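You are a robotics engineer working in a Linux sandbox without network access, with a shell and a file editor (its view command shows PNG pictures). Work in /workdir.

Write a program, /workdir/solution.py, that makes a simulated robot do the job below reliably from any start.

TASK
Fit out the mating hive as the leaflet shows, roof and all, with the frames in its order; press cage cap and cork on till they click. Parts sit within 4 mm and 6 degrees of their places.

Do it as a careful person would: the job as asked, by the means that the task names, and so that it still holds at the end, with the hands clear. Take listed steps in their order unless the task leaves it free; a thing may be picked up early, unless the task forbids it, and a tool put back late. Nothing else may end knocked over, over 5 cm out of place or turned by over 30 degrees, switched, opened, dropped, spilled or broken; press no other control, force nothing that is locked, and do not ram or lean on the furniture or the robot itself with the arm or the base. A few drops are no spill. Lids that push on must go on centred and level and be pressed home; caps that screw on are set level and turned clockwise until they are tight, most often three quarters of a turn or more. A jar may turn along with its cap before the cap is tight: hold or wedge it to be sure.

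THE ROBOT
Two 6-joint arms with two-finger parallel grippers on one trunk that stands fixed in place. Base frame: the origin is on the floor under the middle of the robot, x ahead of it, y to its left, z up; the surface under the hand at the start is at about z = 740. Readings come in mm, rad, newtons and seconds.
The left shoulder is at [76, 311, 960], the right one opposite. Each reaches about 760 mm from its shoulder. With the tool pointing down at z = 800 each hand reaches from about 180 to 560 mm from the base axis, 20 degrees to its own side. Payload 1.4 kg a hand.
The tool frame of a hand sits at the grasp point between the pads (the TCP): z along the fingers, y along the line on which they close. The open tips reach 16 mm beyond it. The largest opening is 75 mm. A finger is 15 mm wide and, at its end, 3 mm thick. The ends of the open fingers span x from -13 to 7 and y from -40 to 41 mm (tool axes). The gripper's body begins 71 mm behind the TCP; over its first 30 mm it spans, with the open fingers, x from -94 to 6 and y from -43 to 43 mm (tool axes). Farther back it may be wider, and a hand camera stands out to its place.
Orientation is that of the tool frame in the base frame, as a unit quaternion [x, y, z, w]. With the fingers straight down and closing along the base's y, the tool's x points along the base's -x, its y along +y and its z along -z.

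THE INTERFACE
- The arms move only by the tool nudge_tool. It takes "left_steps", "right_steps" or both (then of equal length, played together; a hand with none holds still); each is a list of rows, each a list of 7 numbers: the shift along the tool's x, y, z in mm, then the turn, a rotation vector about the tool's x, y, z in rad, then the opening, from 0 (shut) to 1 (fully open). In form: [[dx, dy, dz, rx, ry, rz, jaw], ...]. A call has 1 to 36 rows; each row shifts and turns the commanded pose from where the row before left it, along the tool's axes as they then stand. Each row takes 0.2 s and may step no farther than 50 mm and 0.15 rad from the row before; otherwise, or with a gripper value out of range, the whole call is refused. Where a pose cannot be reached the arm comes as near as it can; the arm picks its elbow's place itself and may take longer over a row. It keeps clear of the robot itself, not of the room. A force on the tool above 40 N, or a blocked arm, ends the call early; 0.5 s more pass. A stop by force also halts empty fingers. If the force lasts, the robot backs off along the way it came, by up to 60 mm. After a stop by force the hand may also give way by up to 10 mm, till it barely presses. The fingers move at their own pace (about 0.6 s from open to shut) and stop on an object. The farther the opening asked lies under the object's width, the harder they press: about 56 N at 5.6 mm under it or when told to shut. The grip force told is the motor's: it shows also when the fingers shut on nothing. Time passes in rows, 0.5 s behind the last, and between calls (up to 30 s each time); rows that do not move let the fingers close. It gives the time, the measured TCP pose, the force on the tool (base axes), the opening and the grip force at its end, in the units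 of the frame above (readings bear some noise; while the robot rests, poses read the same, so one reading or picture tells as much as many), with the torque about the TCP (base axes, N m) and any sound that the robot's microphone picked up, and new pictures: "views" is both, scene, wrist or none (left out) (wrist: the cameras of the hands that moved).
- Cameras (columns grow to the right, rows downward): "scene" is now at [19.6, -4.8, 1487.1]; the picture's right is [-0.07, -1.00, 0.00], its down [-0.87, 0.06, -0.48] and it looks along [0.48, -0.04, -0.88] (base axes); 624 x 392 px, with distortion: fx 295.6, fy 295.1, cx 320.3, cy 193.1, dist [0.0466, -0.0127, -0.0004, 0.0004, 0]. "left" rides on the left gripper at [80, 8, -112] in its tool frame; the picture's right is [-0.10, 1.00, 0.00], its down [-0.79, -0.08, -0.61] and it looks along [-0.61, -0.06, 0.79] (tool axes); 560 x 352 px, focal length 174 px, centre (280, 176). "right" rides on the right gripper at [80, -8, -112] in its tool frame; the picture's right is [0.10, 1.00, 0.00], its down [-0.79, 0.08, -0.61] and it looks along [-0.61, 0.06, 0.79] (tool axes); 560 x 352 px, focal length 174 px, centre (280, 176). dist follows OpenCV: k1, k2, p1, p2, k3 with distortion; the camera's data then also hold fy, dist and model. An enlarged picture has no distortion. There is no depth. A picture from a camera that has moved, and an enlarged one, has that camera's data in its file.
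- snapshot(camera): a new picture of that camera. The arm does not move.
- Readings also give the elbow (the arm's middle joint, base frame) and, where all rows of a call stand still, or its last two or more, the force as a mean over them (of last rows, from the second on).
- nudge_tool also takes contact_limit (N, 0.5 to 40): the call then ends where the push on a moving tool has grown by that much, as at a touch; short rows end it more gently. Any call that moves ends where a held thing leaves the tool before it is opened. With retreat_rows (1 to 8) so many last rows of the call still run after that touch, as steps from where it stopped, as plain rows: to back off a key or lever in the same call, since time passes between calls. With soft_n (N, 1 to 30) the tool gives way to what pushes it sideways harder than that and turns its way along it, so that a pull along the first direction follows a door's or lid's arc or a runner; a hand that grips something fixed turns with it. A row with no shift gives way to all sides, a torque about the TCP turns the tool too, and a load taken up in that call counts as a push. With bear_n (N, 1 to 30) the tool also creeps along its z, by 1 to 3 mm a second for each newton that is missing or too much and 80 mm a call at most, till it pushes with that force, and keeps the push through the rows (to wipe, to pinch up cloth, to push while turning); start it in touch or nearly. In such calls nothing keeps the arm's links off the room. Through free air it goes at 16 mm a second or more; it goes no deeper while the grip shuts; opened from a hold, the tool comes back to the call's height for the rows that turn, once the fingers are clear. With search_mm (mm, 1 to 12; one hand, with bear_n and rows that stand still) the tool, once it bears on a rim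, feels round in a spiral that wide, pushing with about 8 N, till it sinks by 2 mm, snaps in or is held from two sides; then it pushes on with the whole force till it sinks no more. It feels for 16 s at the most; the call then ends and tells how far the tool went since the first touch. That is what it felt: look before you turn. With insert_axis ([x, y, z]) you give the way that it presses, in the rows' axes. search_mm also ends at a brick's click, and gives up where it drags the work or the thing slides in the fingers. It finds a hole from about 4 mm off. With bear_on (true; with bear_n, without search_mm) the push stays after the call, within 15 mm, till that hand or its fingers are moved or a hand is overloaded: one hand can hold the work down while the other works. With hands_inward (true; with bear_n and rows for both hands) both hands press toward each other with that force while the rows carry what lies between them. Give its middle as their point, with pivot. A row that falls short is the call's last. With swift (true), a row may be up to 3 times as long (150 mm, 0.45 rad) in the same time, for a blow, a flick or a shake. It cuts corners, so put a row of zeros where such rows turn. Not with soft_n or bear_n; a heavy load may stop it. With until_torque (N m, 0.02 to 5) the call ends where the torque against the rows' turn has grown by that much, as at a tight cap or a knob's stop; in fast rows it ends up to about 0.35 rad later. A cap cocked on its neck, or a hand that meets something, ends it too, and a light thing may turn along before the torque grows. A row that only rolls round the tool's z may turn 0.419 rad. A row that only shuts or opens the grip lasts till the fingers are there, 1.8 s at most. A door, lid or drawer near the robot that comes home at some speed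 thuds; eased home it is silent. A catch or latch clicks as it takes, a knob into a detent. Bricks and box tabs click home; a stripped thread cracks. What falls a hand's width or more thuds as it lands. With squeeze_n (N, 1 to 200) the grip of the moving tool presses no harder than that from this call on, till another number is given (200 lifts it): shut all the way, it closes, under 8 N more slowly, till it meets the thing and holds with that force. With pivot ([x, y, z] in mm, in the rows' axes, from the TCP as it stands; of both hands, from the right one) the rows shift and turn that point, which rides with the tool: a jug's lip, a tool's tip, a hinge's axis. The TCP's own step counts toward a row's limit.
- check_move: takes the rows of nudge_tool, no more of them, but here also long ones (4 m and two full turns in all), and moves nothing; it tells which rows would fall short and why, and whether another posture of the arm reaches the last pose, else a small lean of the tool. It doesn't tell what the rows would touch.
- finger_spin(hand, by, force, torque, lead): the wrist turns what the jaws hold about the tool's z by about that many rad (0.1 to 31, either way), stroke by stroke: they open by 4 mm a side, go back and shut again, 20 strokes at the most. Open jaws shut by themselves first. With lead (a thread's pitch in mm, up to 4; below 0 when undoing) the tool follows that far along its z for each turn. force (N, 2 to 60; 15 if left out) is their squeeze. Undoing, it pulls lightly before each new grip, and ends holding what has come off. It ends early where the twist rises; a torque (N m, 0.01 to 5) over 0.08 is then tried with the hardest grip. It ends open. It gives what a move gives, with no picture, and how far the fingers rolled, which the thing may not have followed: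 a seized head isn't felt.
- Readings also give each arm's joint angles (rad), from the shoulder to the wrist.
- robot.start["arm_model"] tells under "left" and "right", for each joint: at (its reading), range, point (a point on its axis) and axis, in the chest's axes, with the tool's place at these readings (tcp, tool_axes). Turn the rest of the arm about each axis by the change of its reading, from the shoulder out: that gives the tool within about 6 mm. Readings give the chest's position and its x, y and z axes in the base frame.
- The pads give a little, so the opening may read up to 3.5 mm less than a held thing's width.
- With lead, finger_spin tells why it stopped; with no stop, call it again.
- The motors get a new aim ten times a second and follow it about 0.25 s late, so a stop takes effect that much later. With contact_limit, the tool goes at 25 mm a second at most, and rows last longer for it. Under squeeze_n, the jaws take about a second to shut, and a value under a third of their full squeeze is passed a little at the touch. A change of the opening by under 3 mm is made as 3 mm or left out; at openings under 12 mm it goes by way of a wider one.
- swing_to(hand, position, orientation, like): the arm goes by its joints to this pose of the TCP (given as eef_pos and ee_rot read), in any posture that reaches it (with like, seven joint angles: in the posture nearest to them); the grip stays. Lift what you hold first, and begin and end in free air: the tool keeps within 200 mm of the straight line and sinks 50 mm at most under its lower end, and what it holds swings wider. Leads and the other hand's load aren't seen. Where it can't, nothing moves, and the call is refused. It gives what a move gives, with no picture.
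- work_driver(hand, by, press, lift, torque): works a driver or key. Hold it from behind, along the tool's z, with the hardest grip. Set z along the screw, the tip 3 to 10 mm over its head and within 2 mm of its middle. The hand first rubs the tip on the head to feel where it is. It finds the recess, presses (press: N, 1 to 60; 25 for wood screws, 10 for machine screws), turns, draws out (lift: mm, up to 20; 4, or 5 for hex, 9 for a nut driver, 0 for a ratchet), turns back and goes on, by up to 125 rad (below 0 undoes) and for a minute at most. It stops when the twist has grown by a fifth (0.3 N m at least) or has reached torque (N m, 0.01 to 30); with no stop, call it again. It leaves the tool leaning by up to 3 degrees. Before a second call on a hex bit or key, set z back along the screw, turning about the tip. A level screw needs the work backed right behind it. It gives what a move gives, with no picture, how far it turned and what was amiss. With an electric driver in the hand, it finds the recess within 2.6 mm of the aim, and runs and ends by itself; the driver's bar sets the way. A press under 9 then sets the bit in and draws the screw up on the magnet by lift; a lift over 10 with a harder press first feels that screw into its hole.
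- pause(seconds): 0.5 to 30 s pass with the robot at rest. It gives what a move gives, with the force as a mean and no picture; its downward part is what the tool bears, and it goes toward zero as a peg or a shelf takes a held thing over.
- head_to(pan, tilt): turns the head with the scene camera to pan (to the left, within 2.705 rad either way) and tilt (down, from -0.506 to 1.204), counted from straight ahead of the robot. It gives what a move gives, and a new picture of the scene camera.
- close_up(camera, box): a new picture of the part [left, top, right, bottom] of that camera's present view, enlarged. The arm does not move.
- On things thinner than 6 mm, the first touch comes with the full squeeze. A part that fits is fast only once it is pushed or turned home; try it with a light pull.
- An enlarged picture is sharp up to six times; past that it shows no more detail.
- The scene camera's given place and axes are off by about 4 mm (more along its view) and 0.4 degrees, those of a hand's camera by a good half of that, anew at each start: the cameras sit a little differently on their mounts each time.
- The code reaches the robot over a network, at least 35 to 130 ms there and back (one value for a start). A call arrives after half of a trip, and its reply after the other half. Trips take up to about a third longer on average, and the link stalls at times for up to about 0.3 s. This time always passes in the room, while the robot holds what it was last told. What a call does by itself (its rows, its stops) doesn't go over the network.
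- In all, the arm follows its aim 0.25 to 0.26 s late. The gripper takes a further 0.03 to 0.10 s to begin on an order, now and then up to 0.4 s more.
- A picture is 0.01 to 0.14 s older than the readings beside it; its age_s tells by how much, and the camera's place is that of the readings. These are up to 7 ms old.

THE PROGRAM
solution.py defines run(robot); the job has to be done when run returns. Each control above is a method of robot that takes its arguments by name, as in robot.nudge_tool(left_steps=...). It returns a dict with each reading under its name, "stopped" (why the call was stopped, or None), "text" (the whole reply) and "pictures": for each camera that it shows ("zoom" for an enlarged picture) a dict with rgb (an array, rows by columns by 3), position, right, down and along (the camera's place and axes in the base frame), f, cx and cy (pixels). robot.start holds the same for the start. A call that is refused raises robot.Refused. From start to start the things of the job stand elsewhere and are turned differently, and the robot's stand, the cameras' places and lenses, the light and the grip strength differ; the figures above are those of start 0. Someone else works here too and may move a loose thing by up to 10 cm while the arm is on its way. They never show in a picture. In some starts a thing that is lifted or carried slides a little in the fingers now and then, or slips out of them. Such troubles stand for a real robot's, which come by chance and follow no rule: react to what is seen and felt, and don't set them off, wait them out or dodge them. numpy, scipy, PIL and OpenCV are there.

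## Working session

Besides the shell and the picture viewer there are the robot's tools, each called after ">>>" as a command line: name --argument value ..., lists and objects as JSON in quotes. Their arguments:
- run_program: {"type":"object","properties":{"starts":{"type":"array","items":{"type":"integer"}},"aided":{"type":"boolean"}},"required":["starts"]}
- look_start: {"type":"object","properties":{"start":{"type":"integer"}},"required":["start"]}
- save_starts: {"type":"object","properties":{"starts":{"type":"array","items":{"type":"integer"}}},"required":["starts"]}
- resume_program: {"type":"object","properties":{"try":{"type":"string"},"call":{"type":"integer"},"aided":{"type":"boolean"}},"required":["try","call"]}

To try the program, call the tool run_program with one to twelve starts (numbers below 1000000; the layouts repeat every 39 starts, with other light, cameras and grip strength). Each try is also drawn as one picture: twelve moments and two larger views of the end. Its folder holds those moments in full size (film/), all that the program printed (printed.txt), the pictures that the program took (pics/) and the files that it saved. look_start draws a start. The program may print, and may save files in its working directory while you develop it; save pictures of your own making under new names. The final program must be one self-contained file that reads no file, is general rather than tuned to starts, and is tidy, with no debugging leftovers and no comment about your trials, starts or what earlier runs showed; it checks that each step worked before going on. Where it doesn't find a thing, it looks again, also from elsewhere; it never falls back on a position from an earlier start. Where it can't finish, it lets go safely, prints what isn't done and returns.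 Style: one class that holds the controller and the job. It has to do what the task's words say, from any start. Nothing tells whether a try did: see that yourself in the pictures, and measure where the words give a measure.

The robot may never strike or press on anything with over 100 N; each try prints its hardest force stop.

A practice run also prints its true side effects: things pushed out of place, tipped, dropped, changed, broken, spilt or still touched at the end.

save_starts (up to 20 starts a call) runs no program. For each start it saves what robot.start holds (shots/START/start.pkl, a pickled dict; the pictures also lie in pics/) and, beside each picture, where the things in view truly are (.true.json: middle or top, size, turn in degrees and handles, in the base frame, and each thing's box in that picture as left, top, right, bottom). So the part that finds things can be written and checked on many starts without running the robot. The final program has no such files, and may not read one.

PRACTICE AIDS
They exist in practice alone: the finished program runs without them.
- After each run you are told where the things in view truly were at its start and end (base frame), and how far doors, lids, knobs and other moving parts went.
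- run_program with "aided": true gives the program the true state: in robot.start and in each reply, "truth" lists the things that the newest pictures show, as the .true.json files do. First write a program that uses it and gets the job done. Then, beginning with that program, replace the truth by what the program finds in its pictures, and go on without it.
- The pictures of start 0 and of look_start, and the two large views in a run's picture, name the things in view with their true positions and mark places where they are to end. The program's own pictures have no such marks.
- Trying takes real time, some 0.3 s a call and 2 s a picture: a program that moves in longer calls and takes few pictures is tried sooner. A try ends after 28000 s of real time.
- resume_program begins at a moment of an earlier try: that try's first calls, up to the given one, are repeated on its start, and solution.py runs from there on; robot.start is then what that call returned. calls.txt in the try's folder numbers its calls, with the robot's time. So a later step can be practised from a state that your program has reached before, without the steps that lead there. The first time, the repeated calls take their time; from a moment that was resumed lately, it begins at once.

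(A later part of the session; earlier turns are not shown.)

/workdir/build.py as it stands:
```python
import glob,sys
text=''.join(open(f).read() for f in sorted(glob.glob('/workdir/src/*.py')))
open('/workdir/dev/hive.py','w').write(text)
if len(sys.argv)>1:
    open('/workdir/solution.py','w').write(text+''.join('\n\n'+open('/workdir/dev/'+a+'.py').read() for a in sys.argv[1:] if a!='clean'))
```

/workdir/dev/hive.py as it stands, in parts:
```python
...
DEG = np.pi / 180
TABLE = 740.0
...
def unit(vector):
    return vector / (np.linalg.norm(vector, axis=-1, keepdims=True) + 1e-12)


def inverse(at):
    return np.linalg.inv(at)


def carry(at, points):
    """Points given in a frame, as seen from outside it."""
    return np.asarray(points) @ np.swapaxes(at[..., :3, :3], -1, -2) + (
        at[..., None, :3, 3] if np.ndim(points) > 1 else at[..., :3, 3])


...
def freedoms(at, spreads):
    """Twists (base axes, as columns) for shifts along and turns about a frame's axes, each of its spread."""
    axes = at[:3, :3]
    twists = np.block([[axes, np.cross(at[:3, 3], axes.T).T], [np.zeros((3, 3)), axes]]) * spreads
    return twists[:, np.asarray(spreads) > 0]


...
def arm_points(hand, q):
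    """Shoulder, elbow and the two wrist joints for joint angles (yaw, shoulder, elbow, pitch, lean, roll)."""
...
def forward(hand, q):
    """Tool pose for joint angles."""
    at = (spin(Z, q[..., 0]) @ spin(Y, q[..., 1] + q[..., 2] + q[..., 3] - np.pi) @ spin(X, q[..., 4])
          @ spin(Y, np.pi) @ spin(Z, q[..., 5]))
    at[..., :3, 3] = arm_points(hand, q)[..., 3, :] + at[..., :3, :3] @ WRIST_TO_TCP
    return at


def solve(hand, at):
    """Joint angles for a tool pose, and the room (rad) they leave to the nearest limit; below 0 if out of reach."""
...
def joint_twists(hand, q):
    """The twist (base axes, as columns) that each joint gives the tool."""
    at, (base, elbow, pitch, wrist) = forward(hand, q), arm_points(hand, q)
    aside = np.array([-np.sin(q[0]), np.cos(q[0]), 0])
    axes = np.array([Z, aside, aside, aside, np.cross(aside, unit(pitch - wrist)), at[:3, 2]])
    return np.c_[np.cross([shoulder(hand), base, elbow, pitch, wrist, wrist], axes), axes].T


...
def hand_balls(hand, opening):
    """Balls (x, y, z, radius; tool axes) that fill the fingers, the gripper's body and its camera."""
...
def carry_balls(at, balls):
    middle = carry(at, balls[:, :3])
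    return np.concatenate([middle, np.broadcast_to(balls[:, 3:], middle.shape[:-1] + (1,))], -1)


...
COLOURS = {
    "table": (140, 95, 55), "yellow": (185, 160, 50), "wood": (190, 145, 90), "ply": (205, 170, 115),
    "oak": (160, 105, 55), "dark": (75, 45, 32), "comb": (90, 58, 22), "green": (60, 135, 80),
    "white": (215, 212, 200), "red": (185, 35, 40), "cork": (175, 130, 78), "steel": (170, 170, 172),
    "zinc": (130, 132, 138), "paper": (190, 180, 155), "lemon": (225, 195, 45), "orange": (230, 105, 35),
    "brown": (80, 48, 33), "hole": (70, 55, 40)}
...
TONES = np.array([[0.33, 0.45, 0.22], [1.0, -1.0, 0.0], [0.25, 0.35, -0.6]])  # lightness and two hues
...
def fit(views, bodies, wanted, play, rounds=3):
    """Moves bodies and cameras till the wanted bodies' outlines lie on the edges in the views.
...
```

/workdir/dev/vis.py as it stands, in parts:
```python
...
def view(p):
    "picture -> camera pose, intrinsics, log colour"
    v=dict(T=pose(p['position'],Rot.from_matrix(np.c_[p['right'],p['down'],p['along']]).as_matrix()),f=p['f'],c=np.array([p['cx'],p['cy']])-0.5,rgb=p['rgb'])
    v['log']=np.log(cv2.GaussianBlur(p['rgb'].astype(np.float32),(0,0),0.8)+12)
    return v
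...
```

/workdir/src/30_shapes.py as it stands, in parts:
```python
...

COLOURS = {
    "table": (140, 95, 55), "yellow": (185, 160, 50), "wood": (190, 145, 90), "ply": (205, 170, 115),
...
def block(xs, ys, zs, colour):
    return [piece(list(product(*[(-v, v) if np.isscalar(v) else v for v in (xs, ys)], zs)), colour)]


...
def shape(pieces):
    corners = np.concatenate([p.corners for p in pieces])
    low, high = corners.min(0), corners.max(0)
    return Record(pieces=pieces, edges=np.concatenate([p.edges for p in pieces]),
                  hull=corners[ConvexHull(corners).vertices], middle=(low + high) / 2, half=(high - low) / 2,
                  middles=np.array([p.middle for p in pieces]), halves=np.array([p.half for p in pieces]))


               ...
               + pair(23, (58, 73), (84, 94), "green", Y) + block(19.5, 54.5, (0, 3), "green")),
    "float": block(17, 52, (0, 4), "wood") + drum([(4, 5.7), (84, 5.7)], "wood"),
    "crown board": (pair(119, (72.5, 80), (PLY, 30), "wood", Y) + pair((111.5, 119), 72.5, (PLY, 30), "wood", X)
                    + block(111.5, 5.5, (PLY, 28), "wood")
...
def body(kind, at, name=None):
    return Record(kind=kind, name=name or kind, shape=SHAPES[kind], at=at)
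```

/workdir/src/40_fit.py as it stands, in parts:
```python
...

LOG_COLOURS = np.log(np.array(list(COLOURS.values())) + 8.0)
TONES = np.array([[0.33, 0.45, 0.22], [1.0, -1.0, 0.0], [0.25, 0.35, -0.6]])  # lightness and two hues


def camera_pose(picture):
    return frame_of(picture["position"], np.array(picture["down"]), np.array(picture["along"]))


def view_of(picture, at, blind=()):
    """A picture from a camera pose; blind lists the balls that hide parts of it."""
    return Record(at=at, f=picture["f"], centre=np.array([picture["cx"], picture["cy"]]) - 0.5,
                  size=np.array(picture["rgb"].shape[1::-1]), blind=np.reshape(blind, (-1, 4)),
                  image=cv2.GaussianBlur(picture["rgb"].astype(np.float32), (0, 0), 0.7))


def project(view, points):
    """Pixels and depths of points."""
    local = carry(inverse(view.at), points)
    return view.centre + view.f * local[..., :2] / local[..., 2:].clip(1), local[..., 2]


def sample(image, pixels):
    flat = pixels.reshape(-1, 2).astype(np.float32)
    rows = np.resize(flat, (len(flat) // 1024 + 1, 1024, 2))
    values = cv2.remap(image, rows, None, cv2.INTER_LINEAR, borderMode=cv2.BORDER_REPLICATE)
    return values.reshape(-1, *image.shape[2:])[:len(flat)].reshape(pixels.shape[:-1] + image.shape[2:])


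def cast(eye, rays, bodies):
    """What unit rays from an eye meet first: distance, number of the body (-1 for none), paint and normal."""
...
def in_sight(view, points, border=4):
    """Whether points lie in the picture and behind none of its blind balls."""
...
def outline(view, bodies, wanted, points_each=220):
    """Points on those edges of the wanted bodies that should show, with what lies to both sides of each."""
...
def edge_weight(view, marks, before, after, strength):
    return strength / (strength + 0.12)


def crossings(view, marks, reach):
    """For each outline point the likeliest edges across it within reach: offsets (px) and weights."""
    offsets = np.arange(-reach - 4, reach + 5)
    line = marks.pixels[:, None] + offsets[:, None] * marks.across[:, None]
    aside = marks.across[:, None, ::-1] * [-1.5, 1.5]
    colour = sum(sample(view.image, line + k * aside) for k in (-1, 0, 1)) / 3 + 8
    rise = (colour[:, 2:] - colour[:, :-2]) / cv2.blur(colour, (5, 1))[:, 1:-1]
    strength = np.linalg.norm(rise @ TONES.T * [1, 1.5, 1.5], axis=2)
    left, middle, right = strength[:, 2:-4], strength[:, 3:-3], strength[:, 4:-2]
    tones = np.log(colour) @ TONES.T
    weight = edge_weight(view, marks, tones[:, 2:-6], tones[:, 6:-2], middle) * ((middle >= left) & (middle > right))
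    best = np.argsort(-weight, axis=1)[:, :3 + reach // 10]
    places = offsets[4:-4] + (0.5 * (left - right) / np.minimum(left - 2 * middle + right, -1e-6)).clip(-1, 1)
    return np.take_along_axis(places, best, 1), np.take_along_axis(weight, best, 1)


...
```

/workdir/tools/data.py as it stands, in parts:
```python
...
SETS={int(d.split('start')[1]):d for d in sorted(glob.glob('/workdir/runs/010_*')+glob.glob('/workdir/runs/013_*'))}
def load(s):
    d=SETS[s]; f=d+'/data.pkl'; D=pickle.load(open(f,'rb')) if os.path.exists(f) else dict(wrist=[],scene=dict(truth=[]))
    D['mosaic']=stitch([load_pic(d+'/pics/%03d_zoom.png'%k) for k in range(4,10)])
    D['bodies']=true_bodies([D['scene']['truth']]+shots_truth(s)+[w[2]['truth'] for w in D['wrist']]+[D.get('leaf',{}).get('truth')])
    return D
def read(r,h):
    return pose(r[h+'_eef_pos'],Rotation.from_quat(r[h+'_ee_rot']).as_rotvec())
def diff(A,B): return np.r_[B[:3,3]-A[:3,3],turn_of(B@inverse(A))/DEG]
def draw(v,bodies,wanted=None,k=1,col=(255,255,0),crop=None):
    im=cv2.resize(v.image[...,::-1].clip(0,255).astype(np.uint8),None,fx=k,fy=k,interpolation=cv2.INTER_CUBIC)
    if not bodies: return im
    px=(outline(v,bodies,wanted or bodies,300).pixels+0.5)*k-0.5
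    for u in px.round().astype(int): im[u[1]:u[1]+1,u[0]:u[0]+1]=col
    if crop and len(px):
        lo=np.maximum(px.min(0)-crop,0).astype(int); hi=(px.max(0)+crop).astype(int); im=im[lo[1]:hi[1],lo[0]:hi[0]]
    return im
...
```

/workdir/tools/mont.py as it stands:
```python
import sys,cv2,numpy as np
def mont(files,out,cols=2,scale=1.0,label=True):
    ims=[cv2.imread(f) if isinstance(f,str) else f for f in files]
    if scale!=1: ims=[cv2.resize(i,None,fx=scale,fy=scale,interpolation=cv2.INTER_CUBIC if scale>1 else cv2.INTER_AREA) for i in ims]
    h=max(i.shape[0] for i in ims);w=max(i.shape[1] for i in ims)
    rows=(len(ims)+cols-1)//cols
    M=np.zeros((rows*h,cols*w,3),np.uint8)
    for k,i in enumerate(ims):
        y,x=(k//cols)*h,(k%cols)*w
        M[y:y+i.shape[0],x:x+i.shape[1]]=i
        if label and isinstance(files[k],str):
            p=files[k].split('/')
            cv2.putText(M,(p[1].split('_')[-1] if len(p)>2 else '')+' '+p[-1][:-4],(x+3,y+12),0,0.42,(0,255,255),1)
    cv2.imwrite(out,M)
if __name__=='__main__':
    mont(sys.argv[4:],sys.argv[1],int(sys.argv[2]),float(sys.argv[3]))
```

```bash
cd /workdir && cat > tools/t2.py <<'EOF'
from data import *
HF=pickle.load(open('dev/headfit.pkl','rb')); out={}; ims=[]
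for s in sorted(SETS):
    D=load(s); B=[body(k,at,n) for k,n,at in HF[s][1]]; out[s]=[]
    for h,T,r in D['wrist']:
        p=r['pictures'][h]; R=read(r,h); q=solve(h,R)[0]
        v=view_of(p,camera_pose(p),carry_balls(R,hand_balls(h,75))+[0,0,0,2]); mount=inverse(R)@v.at; t=time.time()
        W=[b for b in B if b.kind!='leaflet']
        f=fit([v],B,W,[([v],np.c_[joint_twists(h,q)*np.array([.7,1.2,1.5,2.2,2,2])*DEG,freedoms(v.at,[2,2,2,0,0,0])])])
        Tt=v.at@inverse(mount); n=sum(x[1] for x in f.borne.values()); sup=sum(a*b for a,b in f.borne.values())/n
        if s in(3,9,14,20,26,29): print(s,h[0],'%.1fs %d %.2f'%(time.time()-t,n,sup),(q/DEG).round(0),diff(R,Tt).round(1),((solve(h,Tt)[0]-q)/DEG).round(1))
        out[s].append((h,q,Tt,v.at,sup,solve(h,T)[0],mount))
        if s==26: ims.append(draw(v,B,k=1.3))
mont(ims[:6],'view/a.png',2); print(mount.round(3))
pickle.dump(out,open('dev/wristfit.pkl','wb'))
EOF
python3 tools/t2.py
```

```text
3 l 0.1s 486 0.67 [ 0. 31. 63. 79. -0.  3.] [ 1.8  2.   0.1  0.7  0.7 -6.1] [-0.3  1.2 -1.9  1.4 -0.   5.8]
3 l 0.2s 1554 0.61 [  -3.   37.   61.   65.  -15. -105.] [-6.9 -1.8 -3.5  2.2 -0.5 -5.2] [-0.4  0.3 -0.5  1.2  0.8  5.5]
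3 l 0.2s 278 0.66 [-45.  23.  76.  53.  11.  -5.] [ 5.3  3.8 -1.6  3.9 -0.4 -5.2] [ 0.2  1.6 -2.1  1.6  0.2  6.3]
3 r 0.1s 202 0.62 [ 38.  38.  59.  55. -11. -80.] [ 0.7  6.3  2.6 -2.2 -2.2  0.8] [ 1.4  0.4 -0.1 -0.9 -3.  -1. ]
3 r 0.2s 779 0.65 [ 8.  5. 99. 69. -8. 11.] [ 2.9 -2.8 -0.8 -3.  -1.3  2. ] [ 1.3 -0.4  0.9 -1.5 -3.  -1.1]
3 r 0.3s 1218 0.62 [20. 53. 40. 81. 56.  3.] [ -2.5   7.4 -10.3  -2.7  -3.4   1.2] [ 1.8 -1.8  3.4 -4.  -3.8  0.1]
9 l 0.2s 974 0.64 [ 34.  35.  57.  81. -12. -55.] [-2.1  3.7 -0.7 -0.  -0.7 -1.9] [ 0.7  0.2 -0.1 -0.2 -0.7  2.6]
9 l 0.2s 801 0.62 [-42.  11. 110.  16.  10. 100.] [-3.1 -3.7 -1.9  1.1 -0.6 -1.6] [-0.6 -0.1  0.8 -0.8  0.2  1.6]
9 l 0.1s 548 0.62 [-59.   8. 100.  45.  12.  23.] [-2.4 -4.4  0.3  1.  -0.8 -1.7] [-1.1  0.5 -0.5  0.2  0.8  1.1]
9 r 0.1s 397 0.64 [14. 37. 60. 59. 12. 78.] [-3.1 -0.4 -3.3 -1.6  1.8  0.6] [ 0.3  1.8 -3.2  3.7 -0.9 -0.6]
9 r 0.1s 429 0.66 [-14.  -3. 110.  64.  13.  37.] [-5.4  1.8  0.3 -0.7  1.8  0.5] [ 0.8  0.2 -0.5  1.8 -1.1  0.1]
9 r 0.1s 355 0.61 [30. 24. 80. 47. 40. 18.] [-0.4 -7.5 -5.8 -1.8  0.6  0.2] [-0.5  0.5 -0.3  2.2 -0.8 -1.5]
14 l 0.2s 1014 0.57 [   2.   17.   90.   41.   -6. -103.] [-0.5  5.3  0.3 -0.2 -0.4  1.5] [ 0.5 -0.7  1.1 -0.9  0.3 -0.9]
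14 l 0.1s 590 0.56 [-55.  55.  44.  28.  20. 105.] [-7.8 -1.6 -4.6  0.3 -0.7  1. ] [-1.1 -0.7  2.8 -1.9  2.2 -0.7]
14 l 0.1s 467 0.55 [-71.  55.  43.  34.  47.  31.] [-8.2 -3.8 -3.6  0.4 -1.2  0.8] [-1.2  1.2 -0.8 -0.   2.4 -0.6]
14 l 0.2s 1772 0.53 [-35.  -2. 110.  44.  17.  22.] [-2.5 -2.5  0.4  0.4 -1.2  0.9] [-1.3 -0.4  0.7 -0.6  1.9 -1.6]
14 r 0.1s 446 0.57 [  9.  42.  49.  68.  -4. -85.] [-1.8  0.2  1.7 -0.2  0.6 -1.3] [ 0.2  1.1 -2.5  2.2 -0.6  1.4]
14 r 0.2s 528 0.69 [-31.   5.  96.  62.  -6.  34.] [-2.9  3.2  0.1  1.   0.7 -1.2] [-0.   0.2 -0.4  1.5  0.1  1.3]
14 r 0.1s 484 0.64 [-11.  22.  93.  35.  58.  34.] [-0.  -0.1 -2.8  0.1  2.3 -0.9] [ 0.   0.5 -0.5  1.2 -0.7  1.2]
20 l 0.2s 1258 0.59 [-9.  9. 99. 31. 19. 78.] [-0.3  0.4 -3.7  1.   1.7  0.5] [-0.3  1.3 -1.3  1.9  1.  -0.1]
20 l 0.2s 1017 0.61 [  -1.   18.   99.   23.  -17. -108.] [ 2.  -1.2 -9.6  1.6  2.2  0.5] [-0.7  1.7 -2.   2.5  1.9  0.1]
20 l 0.2s 1049 0.63 [-12.  12.  99.  48. -36. -34.] [ 2.6  1.1 -6.5  2.4  1.6  0.1] [-0.5  2.  -2.2  2.3  2.1  0.2]
20 l 0.3s 1774 0.55 [ 27. -11. 118.  42. -14.  42.] [ 0.2 -2.6 -5.6 -0.3  2.5  0.3] [-1.1  1.8 -1.1  1.5  1.5 -0.8]
20 r 0.1s 759 0.62 [ 47.  27.  79.  43.  -5. -93.] [-1.7 -1.6 -2.3 -2.1 -0.8  0.8] [ 0.5  0.1  0.4  0.4 -1.6 -1.2]
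20 r 0.1s 407 0.67 [-22. -12. 119.  64.   8.  81.] [ 1.4 -1.7 -1.7 -1.   0.6  1.7] [ 0.4  1.1 -0.8  0.1 -0.9 -1.5]
20 r 0.2s 1247 0.63 [40. 36. 56. 60.  0. 12.] [-2.   1.5 -1.8 -2.  -0.6  0.9] [ 0.9  0.9 -1.3  1.2 -1.7 -0.9]
26 l 0.2s 1449 0.59 [-19.   3. 104.  51.  -8. 107.] [-5.9  3.8  0.7 -0.9 -0.1  0.5] [ 0.6 -1.7  1.7 -0.4 -0.8 -0.3]
26 l 0.1s 625 0.58 [-45.  35.  69.  45.  25.  79.] [-6.2 -1.2 -1.3 -0.5  0.5 -0.2] [-0.4 -0.9  1.4 -0.2 -0.4 -0.6]
26 l 0.1s 532 0.59 [-36.  43.  48.  67. -22. -24.] [-1.4 -1.9  5.4 -0.2  0.1  0.2] [-0.2  0.2 -1.6  1.1 -0.  -0.5]
26 l 0.1s 1227 0.62 [-14.  -9. 119.  41.  25.   6.] [-1.8 -4.   2.3 -1.1 -0.3 -0.3] [-0.4 -0.7 -0.1  0.5 -0.8 -0.6]
26 r 0.1s 849 0.54 [ 31.  15.  90.  42.   2. -98.] [-1.2  0.4 -1.5 -3.1 -1.4  3.4] [ 0.5 -0.3  1.  -0.1 -1.2 -4.3]
26 r 0.1s 129 0.57 [-32.   5.  99.  70. -13.  35.] [-3.1  3.  -1.   0.8  1.1  4.4] [ 0.4 -0.2  0.5  0.1  0.6 -4.1]
26 r 0.1s 1051 0.48 [21. 26. 78. 63. 42.  3.] [-3.9 -0.6 -5.  -0.8 -3.2  3.3] [ 0.9 -0.9  1.5 -0.7 -1.3 -3.7]
29 l 0.2s 1528 0.60 [-22.  29.  69.  65.  -2.  95.] [-1.   5.4  0.4 -0.7  0.2 -0.5] [ 1.  -0.8  1.1 -0.2 -1.1  1.1]
29 l 0.2s 1000 0.61 [ -11.   22.   93.   28.  -12. -107.] [-2.3 -2.4  2.7  0.2  0.4 -0.9] [-0.2 -0.  -0.9  1.4 -0.3  0.6]
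29 l 0.1s 233 0.55 [-31.  22. 100.  15. -46. -40.] [-5.3  3.7 -0.5  0.7 -0.  -0.7] [-0.  -0.8  0.5  1.6  0.   1.4]
29 l 0.2s 1215 0.61 [  5.   5. 100.  56. -19.  11.] [-3.9  1.8  2.  -0.8 -0.3 -0.2] [ 0.8 -0.9  0.7  0.2 -1.1  0.8]
29 r 0.1s 448 0.57 [ 39.  47.  45.  50. -32. -46.] [-0.6  0.4  7.1 -2.4 -1.   0.1] [ 0.6  0.8 -2.   1.3 -2.3 -1.3]
29 r 0.1s 305 0.70 [-33.   4. 100.  59.   6.   7.] [-7.3 -4.9 -1.8 -1.5  1.5  1.1] [-0.4 -0.2  0.4  0.4 -1.5 -2. ]
29 r 0.1s 409 0.70 [ 21.  17.  84.  61. -14.  25.] [-2.9 -3.5  1.9 -2.  -0.3  1.4] [ 0.5 -0.7  0.6  0.1 -1.6 -1.5]
[[   0.1    -0.79   -0.61   78.54]
 [   0.99    0.08    0.06   -7.19]
 [   0.     -0.61    0.79 -112.18]
 [   0.      0.      0.      1.  ]]
```

View /workdir/view/a.png

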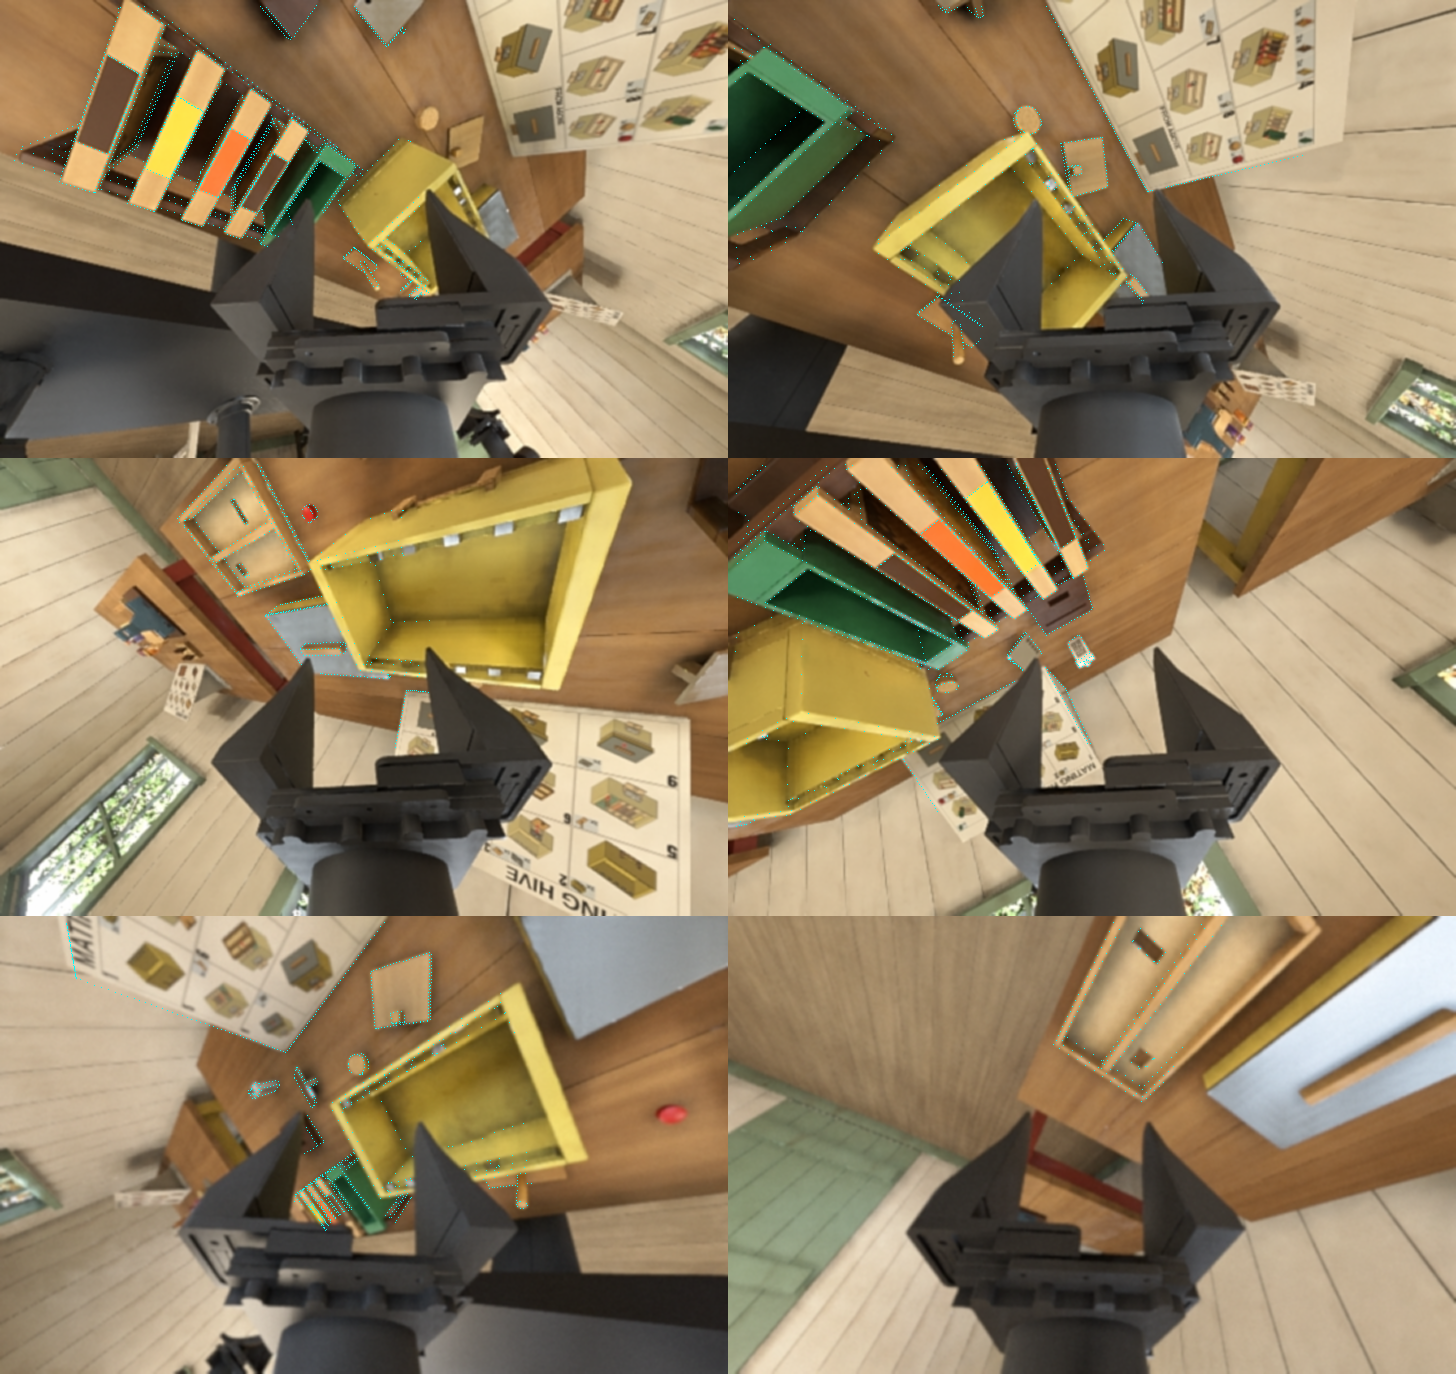

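```bash
cd /workdir && python3 - <<'EOF'
s=open('src/40_fit.py').read()
s=s.replace('''    return Record(at=at, f=picture["f"], centre=np.array([picture["cx"], picture["cy"]]) - 0.5,
                  size=np.array(picture["rgb"].shape[1::-1]), blind=np.reshape(blind, (-1, 4)),
''','''    blind = np.reshape(blind, (-1, 4))
    return Record(at=at, f=picture["f"], centre=np.array([picture["cx"], picture["cy"]]) - 0.5,
                  size=np.array(picture["rgb"].shape[1::-1]),
                  blind=blind[np.linalg.norm(blind[:, :3] - at[:3, 3], axis=1) > 65],
''')
open('src/40_fit.py','w').write(s)
EOF
python3 build.py; python3 tools/t2.py >/dev/null; cat > tools/t3.py <<'EOF'
from data import *
WF=pickle.load(open('dev/wristfit.pkl','rb'))
def grav(h,q):
    J=joint_twists(h,q); P=arm_points(h,q); T=forward(h,q)
    ms=[((P[0]+P[1])/2,1.4,2),((P[1]+P[2])/2,1.0,3),(P[2],.45,3),(P[3],.4,4),(carry(T,np.array([-35,0,-110.])),.8,6)]
    g=np.zeros(6)
    for p,m,n in ms: g[:n]+=(J[:3,:n]+np.cross(J[3:,:n].T,p).T)[2]*-9.81*m/1000
    return g
rows=[]
for s,L in WF.items():
    if s==12: continue
    for h,q,Tt,Tc,sup,qc,mount in L:
        R=forward(h,q); d=diff(R,Tt); J=joint_twists(h,q); Jt=np.r_[J[:3]+np.cross(J[3:].T,R[:3,3]).T,J[3:]/DEG]*DEG
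        M=np.r_[R[:3,:3],np.zeros((3,3))]
        rows.append(((s,h),d,Jt,M,grav(h,q),np.tanh((qc-q)/DEG/.3),sup))
keys=sorted({r[0] for r in rows}); W=np.array([1,1,1,4,4,4.])
def solveit(useg,useb,useM):
    n=len(keys)*9+15; A=[];b=[]
    for k,d,Jt,M,g,sg,sup in rows:
        a=np.zeros((6,n)); i=keys.index(k)*9; a[:,i:i+6]=Jt; a[:,i+6:i+9]=M*useM; a[:,-15:-9]=Jt*g*useg; a[:,-9:-3]=Jt*sg*useb; a[:3,-3:]=0
        A.append(a*W[:,None]); b.append(d*W)
    A=np.concatenate(A);b=np.concatenate(b); w=np.ones(len(b))
    for it in range(5):
        x=np.linalg.solve(A.T@(A*w[:,None])+np.eye(n)*0.3,A.T@(b*w)); res=(b-A@x).reshape(-1,6); w=np.repeat(1/(1+(res**2).mean(1)/4),6)
    print(useg,useb,useM,'res mad',1.48*np.median(np.abs(res/W),0),'g',x[-15:-9],'b',x[-9:-3],'offs sd',x[:-15].reshape(-1,9).std(0),'mean',x[:-15].reshape(-1,9).mean(0))
    return res/W
for a in ((0,0,0),(0,0,1),(1,0,1),(1,1,1)): res=solveit(*a)
print(np.std([r[1] for r in rows],0))
jr=np.array([np.linalg.lstsq(np.r_[r[2]*W[:,None],np.eye(6)*1.5],np.r_[e*W,np.zeros(6)],rcond=None)[0] for r,e in zip(rows,res)]); print(1.48*np.median(np.abs(jr),0))
EOF
python3 tools/t3.py
```

```text
0 0 0 res mad [2.13 2.33 1.63 0.48 0.33 0.2 ] g [0. 0. 0. 0. 0. 0.] b [0. 0. 0. 0. 0. 0.] offs sd [0.75 1.51 1.67 1.76 1.63 1.98 0.   0.   0.  ] mean [ 0.21 -0.01 -0.02  0.19 -0.29  0.05  0.    0.    0.  ]
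0 0 1 res mad [1.25 1.32 1.21 0.44 0.3  0.21] g [0. 0. 0. 0. 0. 0.] b [0. 0. 0. 0. 0. 0.] offs sd [0.75 1.52 1.81 1.93 1.62 2.02 1.7  2.28 1.9 ] mean [ 0.24  0.03  0.06  0.07 -0.31  0.08 -0.43 -0.09 -0.69]
1 0 1 res mad [1.16 1.29 1.08 0.4  0.29 0.2 ] g [ 0.    0.04  0.06  0.2   1.02 -1.55] b [0. 0. 0. 0. 0. 0.] offs sd [0.74 1.5  1.8  1.92 1.63 2.02 1.65 2.34 1.9 ] mean [ 0.23 -0.42 -0.29  0.02 -0.31  0.08 -0.29 -0.1  -0.23]
1 1 1 res mad [1.13 1.19 1.03 0.37 0.31 0.17] g [ 0.    0.07  0.06  0.27  0.3  -1.24] b [-0.25 -0.1   0.02  0.02 -0.1  -0.02] offs sd [0.7  1.49 1.8  1.9  1.62 2.   1.69 2.34 1.84] mean [ 0.22 -0.65 -0.31  0.03 -0.32  0.08 -0.2  -0.1  -0.12]
[3.66 3.68 5.19 1.86 1.73 1.83]
[0.18 0.24 0.21 0.23 0.33 0.21]
```

```bash
cd /workdir && cat > tools/t4.py <<'EOF'
from data import *
HF=pickle.load(open('dev/headfit.pkl','rb')); B=[body(k,at,n) for k,n,at in HF[0][1]]
log=pickle.load(open('runs/012_start0/data.pkl','rb'))[1:]; D=[]
for tag,h,qc,r in log:
    if h not in r.get('pictures',{}): continue
    p=r['pictures'][h]; R=read(r,h); q=solve(h,R)[0]
    v=view_of(p,camera_pose(p),carry_balls(R,hand_balls(h,75))+[0,0,0,2]); mount=inverse(R)@v.at
    f=fit([v],B,B,[([v],np.c_[joint_twists(h,q)*np.array([.7,1.2,1.5,2.2,2,2])*DEG,freedoms(v.at,[2,2,2,0,0,0])])])
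    Tt=v.at@inverse(mount); D.append(diff(R,Tt)); print((q-qc)/DEG,D[-1],(solve(h,Tt)[0]-q)/DEG)
EOF
python3 tools/t4.py
```

```text
[ 0.09 -1.18  0.65 -0.64 -0.68  0.43] [ 1.78  8.27 -1.83  4.33  0.77 -4.58] [-0.23  3.04 -4.69  4.58  1.97  5.01]
[-0.05 -1.18  0.71 -0.7  -0.66  0.43] [ 0.69  6.73 -1.68  4.36  0.78 -4.81] [-0.48  3.08 -4.78  4.67  1.98  4.99]
[-0.25  1.81  0.02 -0.34 -0.67  0.36] [ 0.99  6.02 -2.34  4.28  0.99 -5.  ] [-0.54  3.52 -5.36  4.96  2.    4.98]
[-0.32 -0.94 -0.03 -0.15 -0.51  0.41] [ 0.64  6.45 -1.49  4.35  0.76 -4.83] [-0.51  3.14 -4.94  4.75  1.98  4.98]
[-0.23 -0.96  1.14 -0.07 -0.45  0.36] [ 0.79  6.76 -1.35  4.26  0.82 -4.89] [-0.47  3.04 -4.72  4.63  1.96  5.01]
[-0.16 -0.81 -0.47 -0.1  -0.56  0.35] [ 0.24  6.38 -1.66  4.38  0.75 -4.79] [-0.56  3.06 -4.79  4.69  2.02  4.92]
[-0.1  -0.61  0.13  0.56 -0.57  0.33] [ 0.65  6.86 -1.67  4.3   0.89 -4.85] [-0.47  3.14 -4.84  4.73  1.98  4.97]
[-0.04 -0.73  0.74 -1.15 -0.54  0.35] [ 0.73  6.42 -1.81  4.36  0.77 -4.82] [-0.51  3.12 -4.83  4.66  1.99  4.97]
[-0.03 -0.66  0.99 -1.07  1.03  0.33] [ 0.94  7.06 -1.74  4.6   0.8  -4.74] [-0.51  3.04 -4.63  4.55  2.23  4.93]
[-0.   -0.65  1.13 -0.97 -1.12  0.28] [ 0.56  6.38 -1.9   4.23  0.81 -4.86] [-0.5   3.07 -4.71  4.61  1.91  4.97]
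[ 0.08 -0.61  1.38 -0.96 -0.72  1.  ] [ 0.79  6.48 -1.61  4.3   0.88 -4.89] [-0.49  3.19 -4.95  4.78  1.96  5.  ]
[ 0.08 -0.63  1.43 -0.95 -0.78 -0.43] [ 0.88  6.5  -1.87  4.29  0.91 -4.77] [-0.47  3.26 -5.02  4.81  1.96  4.9 ]
```

```bash
cd /workdir && cat >> tools/data.py <<'EOF'
def fitted_views(s,D=None):
    D=D or load(s); HF=pickle.load(open('/workdir/dev/headfit.pkl','rb')); WF=pickle.load(open('/workdir/dev/wristfit.pkl','rb'))
    B=[body(k,at,n) for k,n,at in HF[s][1]]; V=[view_of(D['mosaic'],HF[s][0])]; V[0].cam='scene'
    for (h,T,r),w in zip(D['wrist'],WF[s] if s!=12 else []):
        V.append(view_of(r['pictures'][h],w[3],carry_balls(w[2],hand_balls(h,75))+[0,0,0,3])); V[-1].cam=h
    return B,V
def rays_of(v,px): return unit(np.c_[(px-v.centre)/v.f,np.ones(len(px))])@v.at[:3,:3].T
EOF
cat > tools/t5.py <<'EOF'
from data import *
S={}; names=list(COLOURS); tabs=[]
for s in sorted(SETS):
    B,V=fitted_views(s); acc={}
    for v in V:
        px=np.random.default_rng(0).uniform([3,3],v.size-3,(40000 if v.cam=='scene' else 8000,2))
        o=[cast(v.at[:3,3],rays_of(v,px+d),B) for d in ((0,0),(2,2),(-2,-2),(2,-2),(-2,2))]; far,who,paint,nor=o[0]
        ok=np.all([(a[2]==paint)&((a[3]*nor).sum(1)>.8) for a in o],0); R=rays_of(v,px)
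        far=np.where(who<0,(740-v.at[2,3])/R[:,2],far); P=v.at[:3,3]+R*far[:,None]
        x0=B[[b.kind for b in B].index('crown board')].at[0,3]
        ok&=in_sight(v,P)&((who>=0)|((P[:,0]>x0-40)&(P[:,0]<x0+400)&(abs(P[:,1])<450)))
        t=np.log(sample(v.image,px)+8)@TONES.T; acc.setdefault(v.cam,[]).append((t[ok],paint[ok],nor[ok,2],np.array([B[w].kind if w>=0 else '' for w in who[ok]])))
    for cam,L in acc.items():
        t,paint,nz,kind=(np.concatenate(a) for a in zip(*L)); tab=np.median(t[paint==0],0); tabs.append(tab)
        for p in set(paint):
            for k in set(kind[paint==p]):
                for up in (0,1):
                    m=(paint==p)&((nz>.5)==up)&(kind==k)
                    if m.sum()>3: S.setdefault((names[p],k if 'frame' not in k else 'frame',up),[]).append((t[m]-tab)[:60])
print('table',np.mean(tabs,0),np.std(tabs,0))
for k in sorted(S):
    a=np.concatenate(S[k]); m=np.median(a,0); print(k,len(a),m,1.48*np.median(abs(a-m),0),(np.exp(np.linalg.solve(TONES,m+np.mean(tabs,0)))-8).round())
EOF
python3 tools/t5.py
```

```text
table [4.55 0.32 0.34] [0.14 0.03 0.03]
('brown', 'frame', 1) 1731 [-0.39  0.05 -0.05] [0.14 0.04 0.05] [80. 53. 36.]
('comb', 'frame', 0) 4131 [-0.95  0.06  0.24] [0.37 0.1  0.12] [48. 30.  9.]
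('cork', np.str_('cork'), 0) 33 [-0.02  0.01  0.04] [0.14 0.02 0.01] [121.  85.  49.]
('cork', np.str_('cork'), 1) 993 [ 0.37 -0.07 -0.02] [0.12 0.02 0.02] [170. 131.  83.]
('dark', np.str_('parts block'), 0) 484 [-1.01  0.15  0.09] [0.25 0.07 0.07] [45. 25. 12.]
('dark', np.str_('parts block'), 1) 1838 [-0.4  -0.01 -0.14] [0.15 0.04 0.05] [73. 52. 41.]
('dark', np.str_('rack'), 0) 1426 [-0.73  0.12  0.06] [0.34 0.05 0.05] [60. 36. 19.]
('dark', np.str_('rack'), 1) 2038 [-0.64  0.   -0.11] [0.31 0.08 0.09] [58. 40. 29.]
('green', np.str_('feeder'), 0) 2401 [-0.67 -0.79 -0.17] [0.51 0.23 0.06] [31. 55. 31.]
('green', np.str_('feeder'), 1) 1621 [ 0.07 -0.76 -0.25] [0.22 0.1  0.05] [ 74. 119.  83.]
('lemon', 'frame', 1) 1432 [ 0.53 -0.15  0.41] [0.06 0.02 0.08] [224. 189.  53.]
('oak', np.str_('box'), 0) 288 [ 0.15 -0.    0.06] [0.14 0.02 0.02] [146. 104.  58.]
('oak', np.str_('box'), 1) 82 [-0.35  0.01  0.08] [0.2  0.02 0.03] [86. 59. 31.]
('orange', 'frame', 1) 1480 [0.18 0.45 0.34] [0.09 0.04 0.09] [217.  97.  39.]
('paper', np.str_('leaflet'), 0) 2220 [ 0.53 -0.22 -0.22] [0.26 0.02 0.03] [170. 154. 129.]
('ply', np.str_('crown board'), 1) 2483 [ 0.46 -0.14 -0.1 ] [0.2  0.03 0.03] [174. 144. 102.]
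('red', np.str_('cap'), 1) 153 [-0.15  0.75 -0.02] [0.23 0.17 0.11] [162.  50.  45.]
('steel', np.str_('box'), 0) 66 [ 0.17 -0.22 -0.14] [0.23 0.06 0.15] [119. 107.  78.]
('steel', np.str_('box'), 1) 413 [ 0.45 -0.31 -0.33] [0.48 0.05 0.05] [141. 140. 139.]
('steel', np.str_('guard'), 0) 25 [-0.15 -0.05 -0.06] [0.26 0.02 0.07] [98. 72. 49.]
('steel', np.str_('guard'), 1) 1401 [ 0.45 -0.26 -0.27] [0.41 0.08 0.09] [150. 141. 128.]
('table', np.str_(''), 1) 2580 [ 0. -0. -0.] [0.16 0.03 0.03] [121.  86.  54.]
('white', np.str_('cage'), 0) 632 [ 0.1  -0.19 -0.2 ] [0.49 0.04 0.05] [111.  97.  80.]
('white', np.str_('cage'), 1) 262 [ 0.75 -0.28 -0.29] [0.08 0.01 0.02] [201. 192. 180.]
('wood', np.str_('crown board'), 0) 1743 [0.02 0.01 0.07] [0.21 0.02 0.02] [128.  90.  49.]
('wood', np.str_('crown board'), 1) 1591 [ 0.5  -0.07 -0.03] [0.11 0.02 0.02] [194. 150.  97.]
('wood', np.str_('float'), 0) 365 [ 0.1  -0.    0.07] [0.24 0.04 0.04] [138.  98.  53.]
('wood', np.str_('float'), 1) 1690 [ 0.11 -0.01  0.04] [0.22 0.05 0.06] [137.  98.  56.]
('wood', 'frame', 0) 1698 [ 0.01 -0.01  0.04] [0.23 0.04 0.03] [123.  88.  50.]
('wood', 'frame', 1) 5074 [ 0.53 -0.08 -0.04] [0.08 0.02 0.03] [198. 154. 100.]
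('wood', np.str_('landing board'), 0) 70 [-0.31  0.05  0.14] [0.3  0.03 0.06] [95. 63. 29.]
('wood', np.str_('landing board'), 1) 2096 [ 0.34 -0.08 -0.06] [0.09 0.02 0.03] [161. 126.  85.]
('wood', np.str_('roof'), 0) 917 [ 0.05 -0.03  0.03] [0.13 0.02 0.03] [127.  93.  54.]
('wood', np.str_('roof'), 1) 890 [ 0.43 -0.07 -0.03] [0.05 0.02 0.03] [179. 138.  89.]
('yellow', np.str_('box'), 0) 2580 [ 0.24 -0.13  0.19] [0.18 0.03 0.06] [155. 127.  53.]
('yellow', np.str_('box'), 1) 2580 [ 0.   -0.13  0.17] [0.32 0.07 0.16] [120.  98.  41.]
('yellow', np.str_('roof'), 0) 1880 [ 0.14 -0.1   0.19] [0.19 0.02 0.03] [142. 113.  47.]
('zinc', np.str_('roof'), 1) 2497 [ 0.3  -0.32 -0.33] [0.18 0.03 0.04] [120. 120. 118.]
```

```bash
cd /workdir && python3 - <<'EOF'
s=open('src/30_shapes.py').read()
a=s.index('COLOURS = {'); b=s.index('PAINT =')
s=s[:a]+'''# Lightness and two hues of a face that looks up, counted from the table's; then how much each varies.
COLOURS = {
    "table": (0, 0, 0, 0.22, 0.035, 0.04), "yellow": (0.45, -0.18, 0.13, 0.33, 0.05, 0.09),
    "wood": (0.46, -0.075, -0.035, 0.2, 0.03, 0.035), "ply": (0.46, -0.14, -0.1, 0.22, 0.035, 0.04),
    "oak": (0.22, -0.03, 0.01, 0.25, 0.04, 0.05), "dark": (-0.45, 0.01, -0.1, 0.3, 0.07, 0.08),
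    "comb": (-0.5, 0, 0.15, 0.4, 0.1, 0.12), "green": (0, -0.8, -0.25, 0.4, 0.2, 0.07),
    "white": (0.7, -0.28, -0.29, 0.33, 0.04, 0.05), "red": (-0.1, 0.75, -0.02, 0.25, 0.17, 0.12),
    "cork": (0.39, -0.07, -0.03, 0.15, 0.025, 0.03), "steel": (0.45, -0.26, -0.27, 0.42, 0.08, 0.09),
    "zinc": (0.32, -0.32, -0.33, 0.25, 0.04, 0.05), "paper": (0.7, -0.26, -0.26, 0.3, 0.04, 0.05),
    "lemon": (0.53, -0.15, 0.41, 0.15, 0.04, 0.1), "orange": (0.18, 0.45, 0.34, 0.15, 0.07, 0.1),
    "brown": (-0.39, 0.05, -0.05, 0.2, 0.05, 0.06)}
SIDE_SHADE = np.array([-0.45, 0.07, 0.09])
'''+s[b:]
s=s.replace('"float": block(17, 52, (0, 4), "wood")','"float": block(17, 52, (0, 4), "oak")')
open('src/30_shapes.py','w').write(s)
s=open('src/40_fit.py').read()
s=s.replace('''LOG_COLOURS = np.log(np.array(list(COLOURS.values())) + 8.0)
TONES = np.array([[0.33, 0.45, 0.22], [1.0, -1.0, 0.0], [0.25, 0.35, -0.6]])  # lightness and two hues
''','''TONES = np.array([[0.33, 0.45, 0.22], [1.0, -1.0, 0.0], [0.25, 0.35, -0.6]])  # from the logs of red, green, blue
TABLE_TONE = np.array([4.55, 0.32, 0.34])
PAINT_TONES, PAINT_SPREADS = np.split(np.array(list(COLOURS.values())), 2, axis=1)


def tones(colours):
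    return np.log(colours.clip(0) + 8) @ TONES.T


def tone_of(paint, normal):
    return PAINT_TONES[paint] + (1 - normal[..., 2:].clip(0)) * SIDE_SHADE
''')
s=s.replace('''def project(view, points):''','''def balance(view, usual):
    """The table's tone in a view: the commonest one near the usual one."""
    spots = np.array(list(product(np.arange(260, 860, 12), np.arange(-560, 560, 12), [TABLE])))
    seen = tones(sample(view.image, project(view, spots[in_sight(view, spots)])[0]))
    tone = usual
    for _ in range(8):
        weights = np.exp(-0.5 * (((seen - tone) / [0.25, 0.035, 0.035]) ** 2).sum(1))
        tone = (weights @ seen + 40 * usual) / (weights.sum() + 40)
    return tone


def project(view, points):''')
s=s.replace("size=np.array(picture[\"rgb\"].shape[1::-1]),\n","size=np.array(picture[\"rgb\"].shape[1::-1]), table=TABLE_TONE,\n")
s=s.replace("colour = sum(sample(view.image, line + k * aside) for k in (-1, 0, 1)) / 3 + 8\n    rise = (colour[:, 2:] - colour[:, :-2]) / cv2.blur(colour, (5, 1))[:, 1:-1]","colour = sum(sample(view.image, line + k * aside) for k in (-1, 0, 1)) / 3\n    rise = (colour[:, 2:] - colour[:, :-2]) / (cv2.blur(colour, (5, 1))[:, 1:-1] + 8)")
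s=s.replace("    tones = np.log(colour) @ TONES.T\n    weight = edge_weight(view, marks, tones[:, 2:-6], tones[:, 6:-2], middle)","    tone = tones(colour) - view.table\n    weight = edge_weight(view, marks, tone[:, 2:-6], tone[:, 6:-2], middle)")
s=s.replace("rows = np.resize(flat, (len(flat) // 1024 + 1, 1024, 2))","rows = np.pad(flat, ((0, 1024 - len(flat) % 1024), (0, 0))).reshape(-1, 1024, 2)")
open('src/40_fit.py','w').write(s)
s=open('tools/data.py').read()
s=s.replace("    return B,V\n","    for v in V: v.table=balance(v,TABLE_TONE)\n    return B,V\n")
open('tools/data.py','w').write(s)
EOF
python3 build.py; cat > tools/t6.py <<'EOF'
from data import *
F=[];Lb=[];G=[]
def grab(view,marks,before,after,strength):
    global last
    want=tone_of(marks.paint,marks.normal)[:,:,None]; sp=PAINT_SPREADS[marks.paint][:,:,None]
    d0=want[1]-want[0]; d=after-before; k=np.array([1,3.,3]); 
    mis=[np.log1p((((t-want[i])/(sp[i]+.15*abs(d0)))**2).sum(-1)/3) for i,t in enumerate((before,after))]
    n0=np.linalg.norm(d0*k,axis=-1); n=np.linalg.norm(d*k,axis=-1); cos=(d*d0*k*k).sum(-1)/(n+.03)/(n0+.15)
    last=np.stack([np.log(strength+.02),strength/(strength+.1),mis[0]+mis[1],np.minimum(*mis),cos,cos**2,np.log1p((((d-d0)/(np.array([.3,.04,.04])+.3*abs(d0)))**2).sum(-1)/3),0*cos+1],-1)
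    grab.s=strength
    return strength*0+1
hive.edge_weight=grab
for s in sorted(SETS):
    B,V=fitted_views(s)
    print(s,np.array([v.table for v in V])[[0,1,2,-1] if len(V)>2 else [0]].ravel()) if s in(3,14,20) else 0
    for v in V:
        m=outline(v,B,[b for b in B if b.kind!='leaflet'],60); crossings(v,m,16); S=grab.s
        pk=np.zeros(S.shape,bool); pk[:,1:-1]=(S[:,1:-1]>=S[:,:-2])&(S[:,1:-1]>S[:,2:]); off=np.abs(np.arange(-16,17))+0*S
        use=pk&(off!=2); F.append(last[use]); Lb.append(off[use]<=1)
F=np.concatenate(F);Lb=np.concatenate(Lb); print(len(F),Lb.mean())
def logit(cols):
    A=F[:,cols]; w=np.zeros(len(cols))
    for it in range(10):
        p=1/(1+np.exp(-A@w)); w+=np.linalg.solve(A.T@(A*(p*(1-p))[:,None]),A.T@(Lb-p))
    print(cols,w,'ll %.4f'%np.mean(np.where(Lb,np.log(p),np.log(1-p))),'true pct',np.percentile(A[Lb]@w,[10,25,50,75]),'false',np.percentile(A[~Lb]@w,[50,75,90,97]))
for c in ([7],[1,7],[1,2,7],[1,4,7],[1,2,4,7],[0,2,4,7],[1,2,4,5,7],[1,2,4,6,7],[0,1,2,3,4,5,6,7]): logit(c)
EOF
python3 tools/t6.py
```

```text
3 [4.69 0.33 0.36 4.63 0.32 0.35 4.57 0.3  0.32 4.55 0.32 0.34]
14 [4.59 0.36 0.38 4.47 0.35 0.37 4.39 0.33 0.35 4.22 0.35 0.37]
20 [4.69 0.37 0.36 4.58 0.33 0.33 4.59 0.31 0.33 4.62 0.34 0.34]
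483448 0.15612847710612104
[7] [-1.69] ll -0.4332 true pct [-1.69 -1.69 -1.69 -1.69] false [-1.69 -1.69 -1.69 -1.69]
[1, 7] [ 6.91 -6.04] ll -0.3116 true pct [-1.86 -1.07 -0.51 -0.16] false [-3.47 -1.44 -0.37  0.01]
[1, 2, 7] [ 8.74 -1.09 -5.12] ll -0.2464 true pct [-1.99 -0.8   0.23  1.05] false [-4.14 -2.24 -0.83  0.22]
[1, 4, 7] [ 6.66  2.07 -6.28] ll -0.2627 true pct [-2.15 -0.96  0.11  0.78] false [-3.78 -2.16 -0.78  0.48]
[1, 2, 4, 7] [ 7.96 -0.8   1.31 -5.34] ll -0.2325 true pct [-2.   -0.83  0.47  1.37] false [-4.1  -2.42 -1.08  0.33]
[0, 2, 4, 7] [ 1.81 -0.86  1.31  2.57] ll -0.2360 true pct [-2.09 -0.91  0.43  1.43] false [-3.81 -2.45 -1.15  0.31]
[1, 2, 4, 5, 7] [ 8.14 -0.82  1.37 -0.43 -5.33] ll -0.2322 true pct [-1.99 -0.79  0.48  1.34] false [-4.12 -2.46 -1.05  0.35]
[1, 2, 4, 6, 7] [ 8.52 -0.72  1.03 -0.36 -5.4 ] ll -0.2311 true pct [-1.94 -0.82  0.46  1.4 ] false [-4.13 -2.42 -1.08  0.33]
[0, 1, 2, 3, 4, 5, 6, 7] [ 0.17  8.23 -0.59 -0.32  1.05 -0.63 -0.48 -4.74] ll -0.2303 true pct [-1.93 -0.76  0.49  1.34] false [-4.15 -2.49 -1.04  0.36]
```

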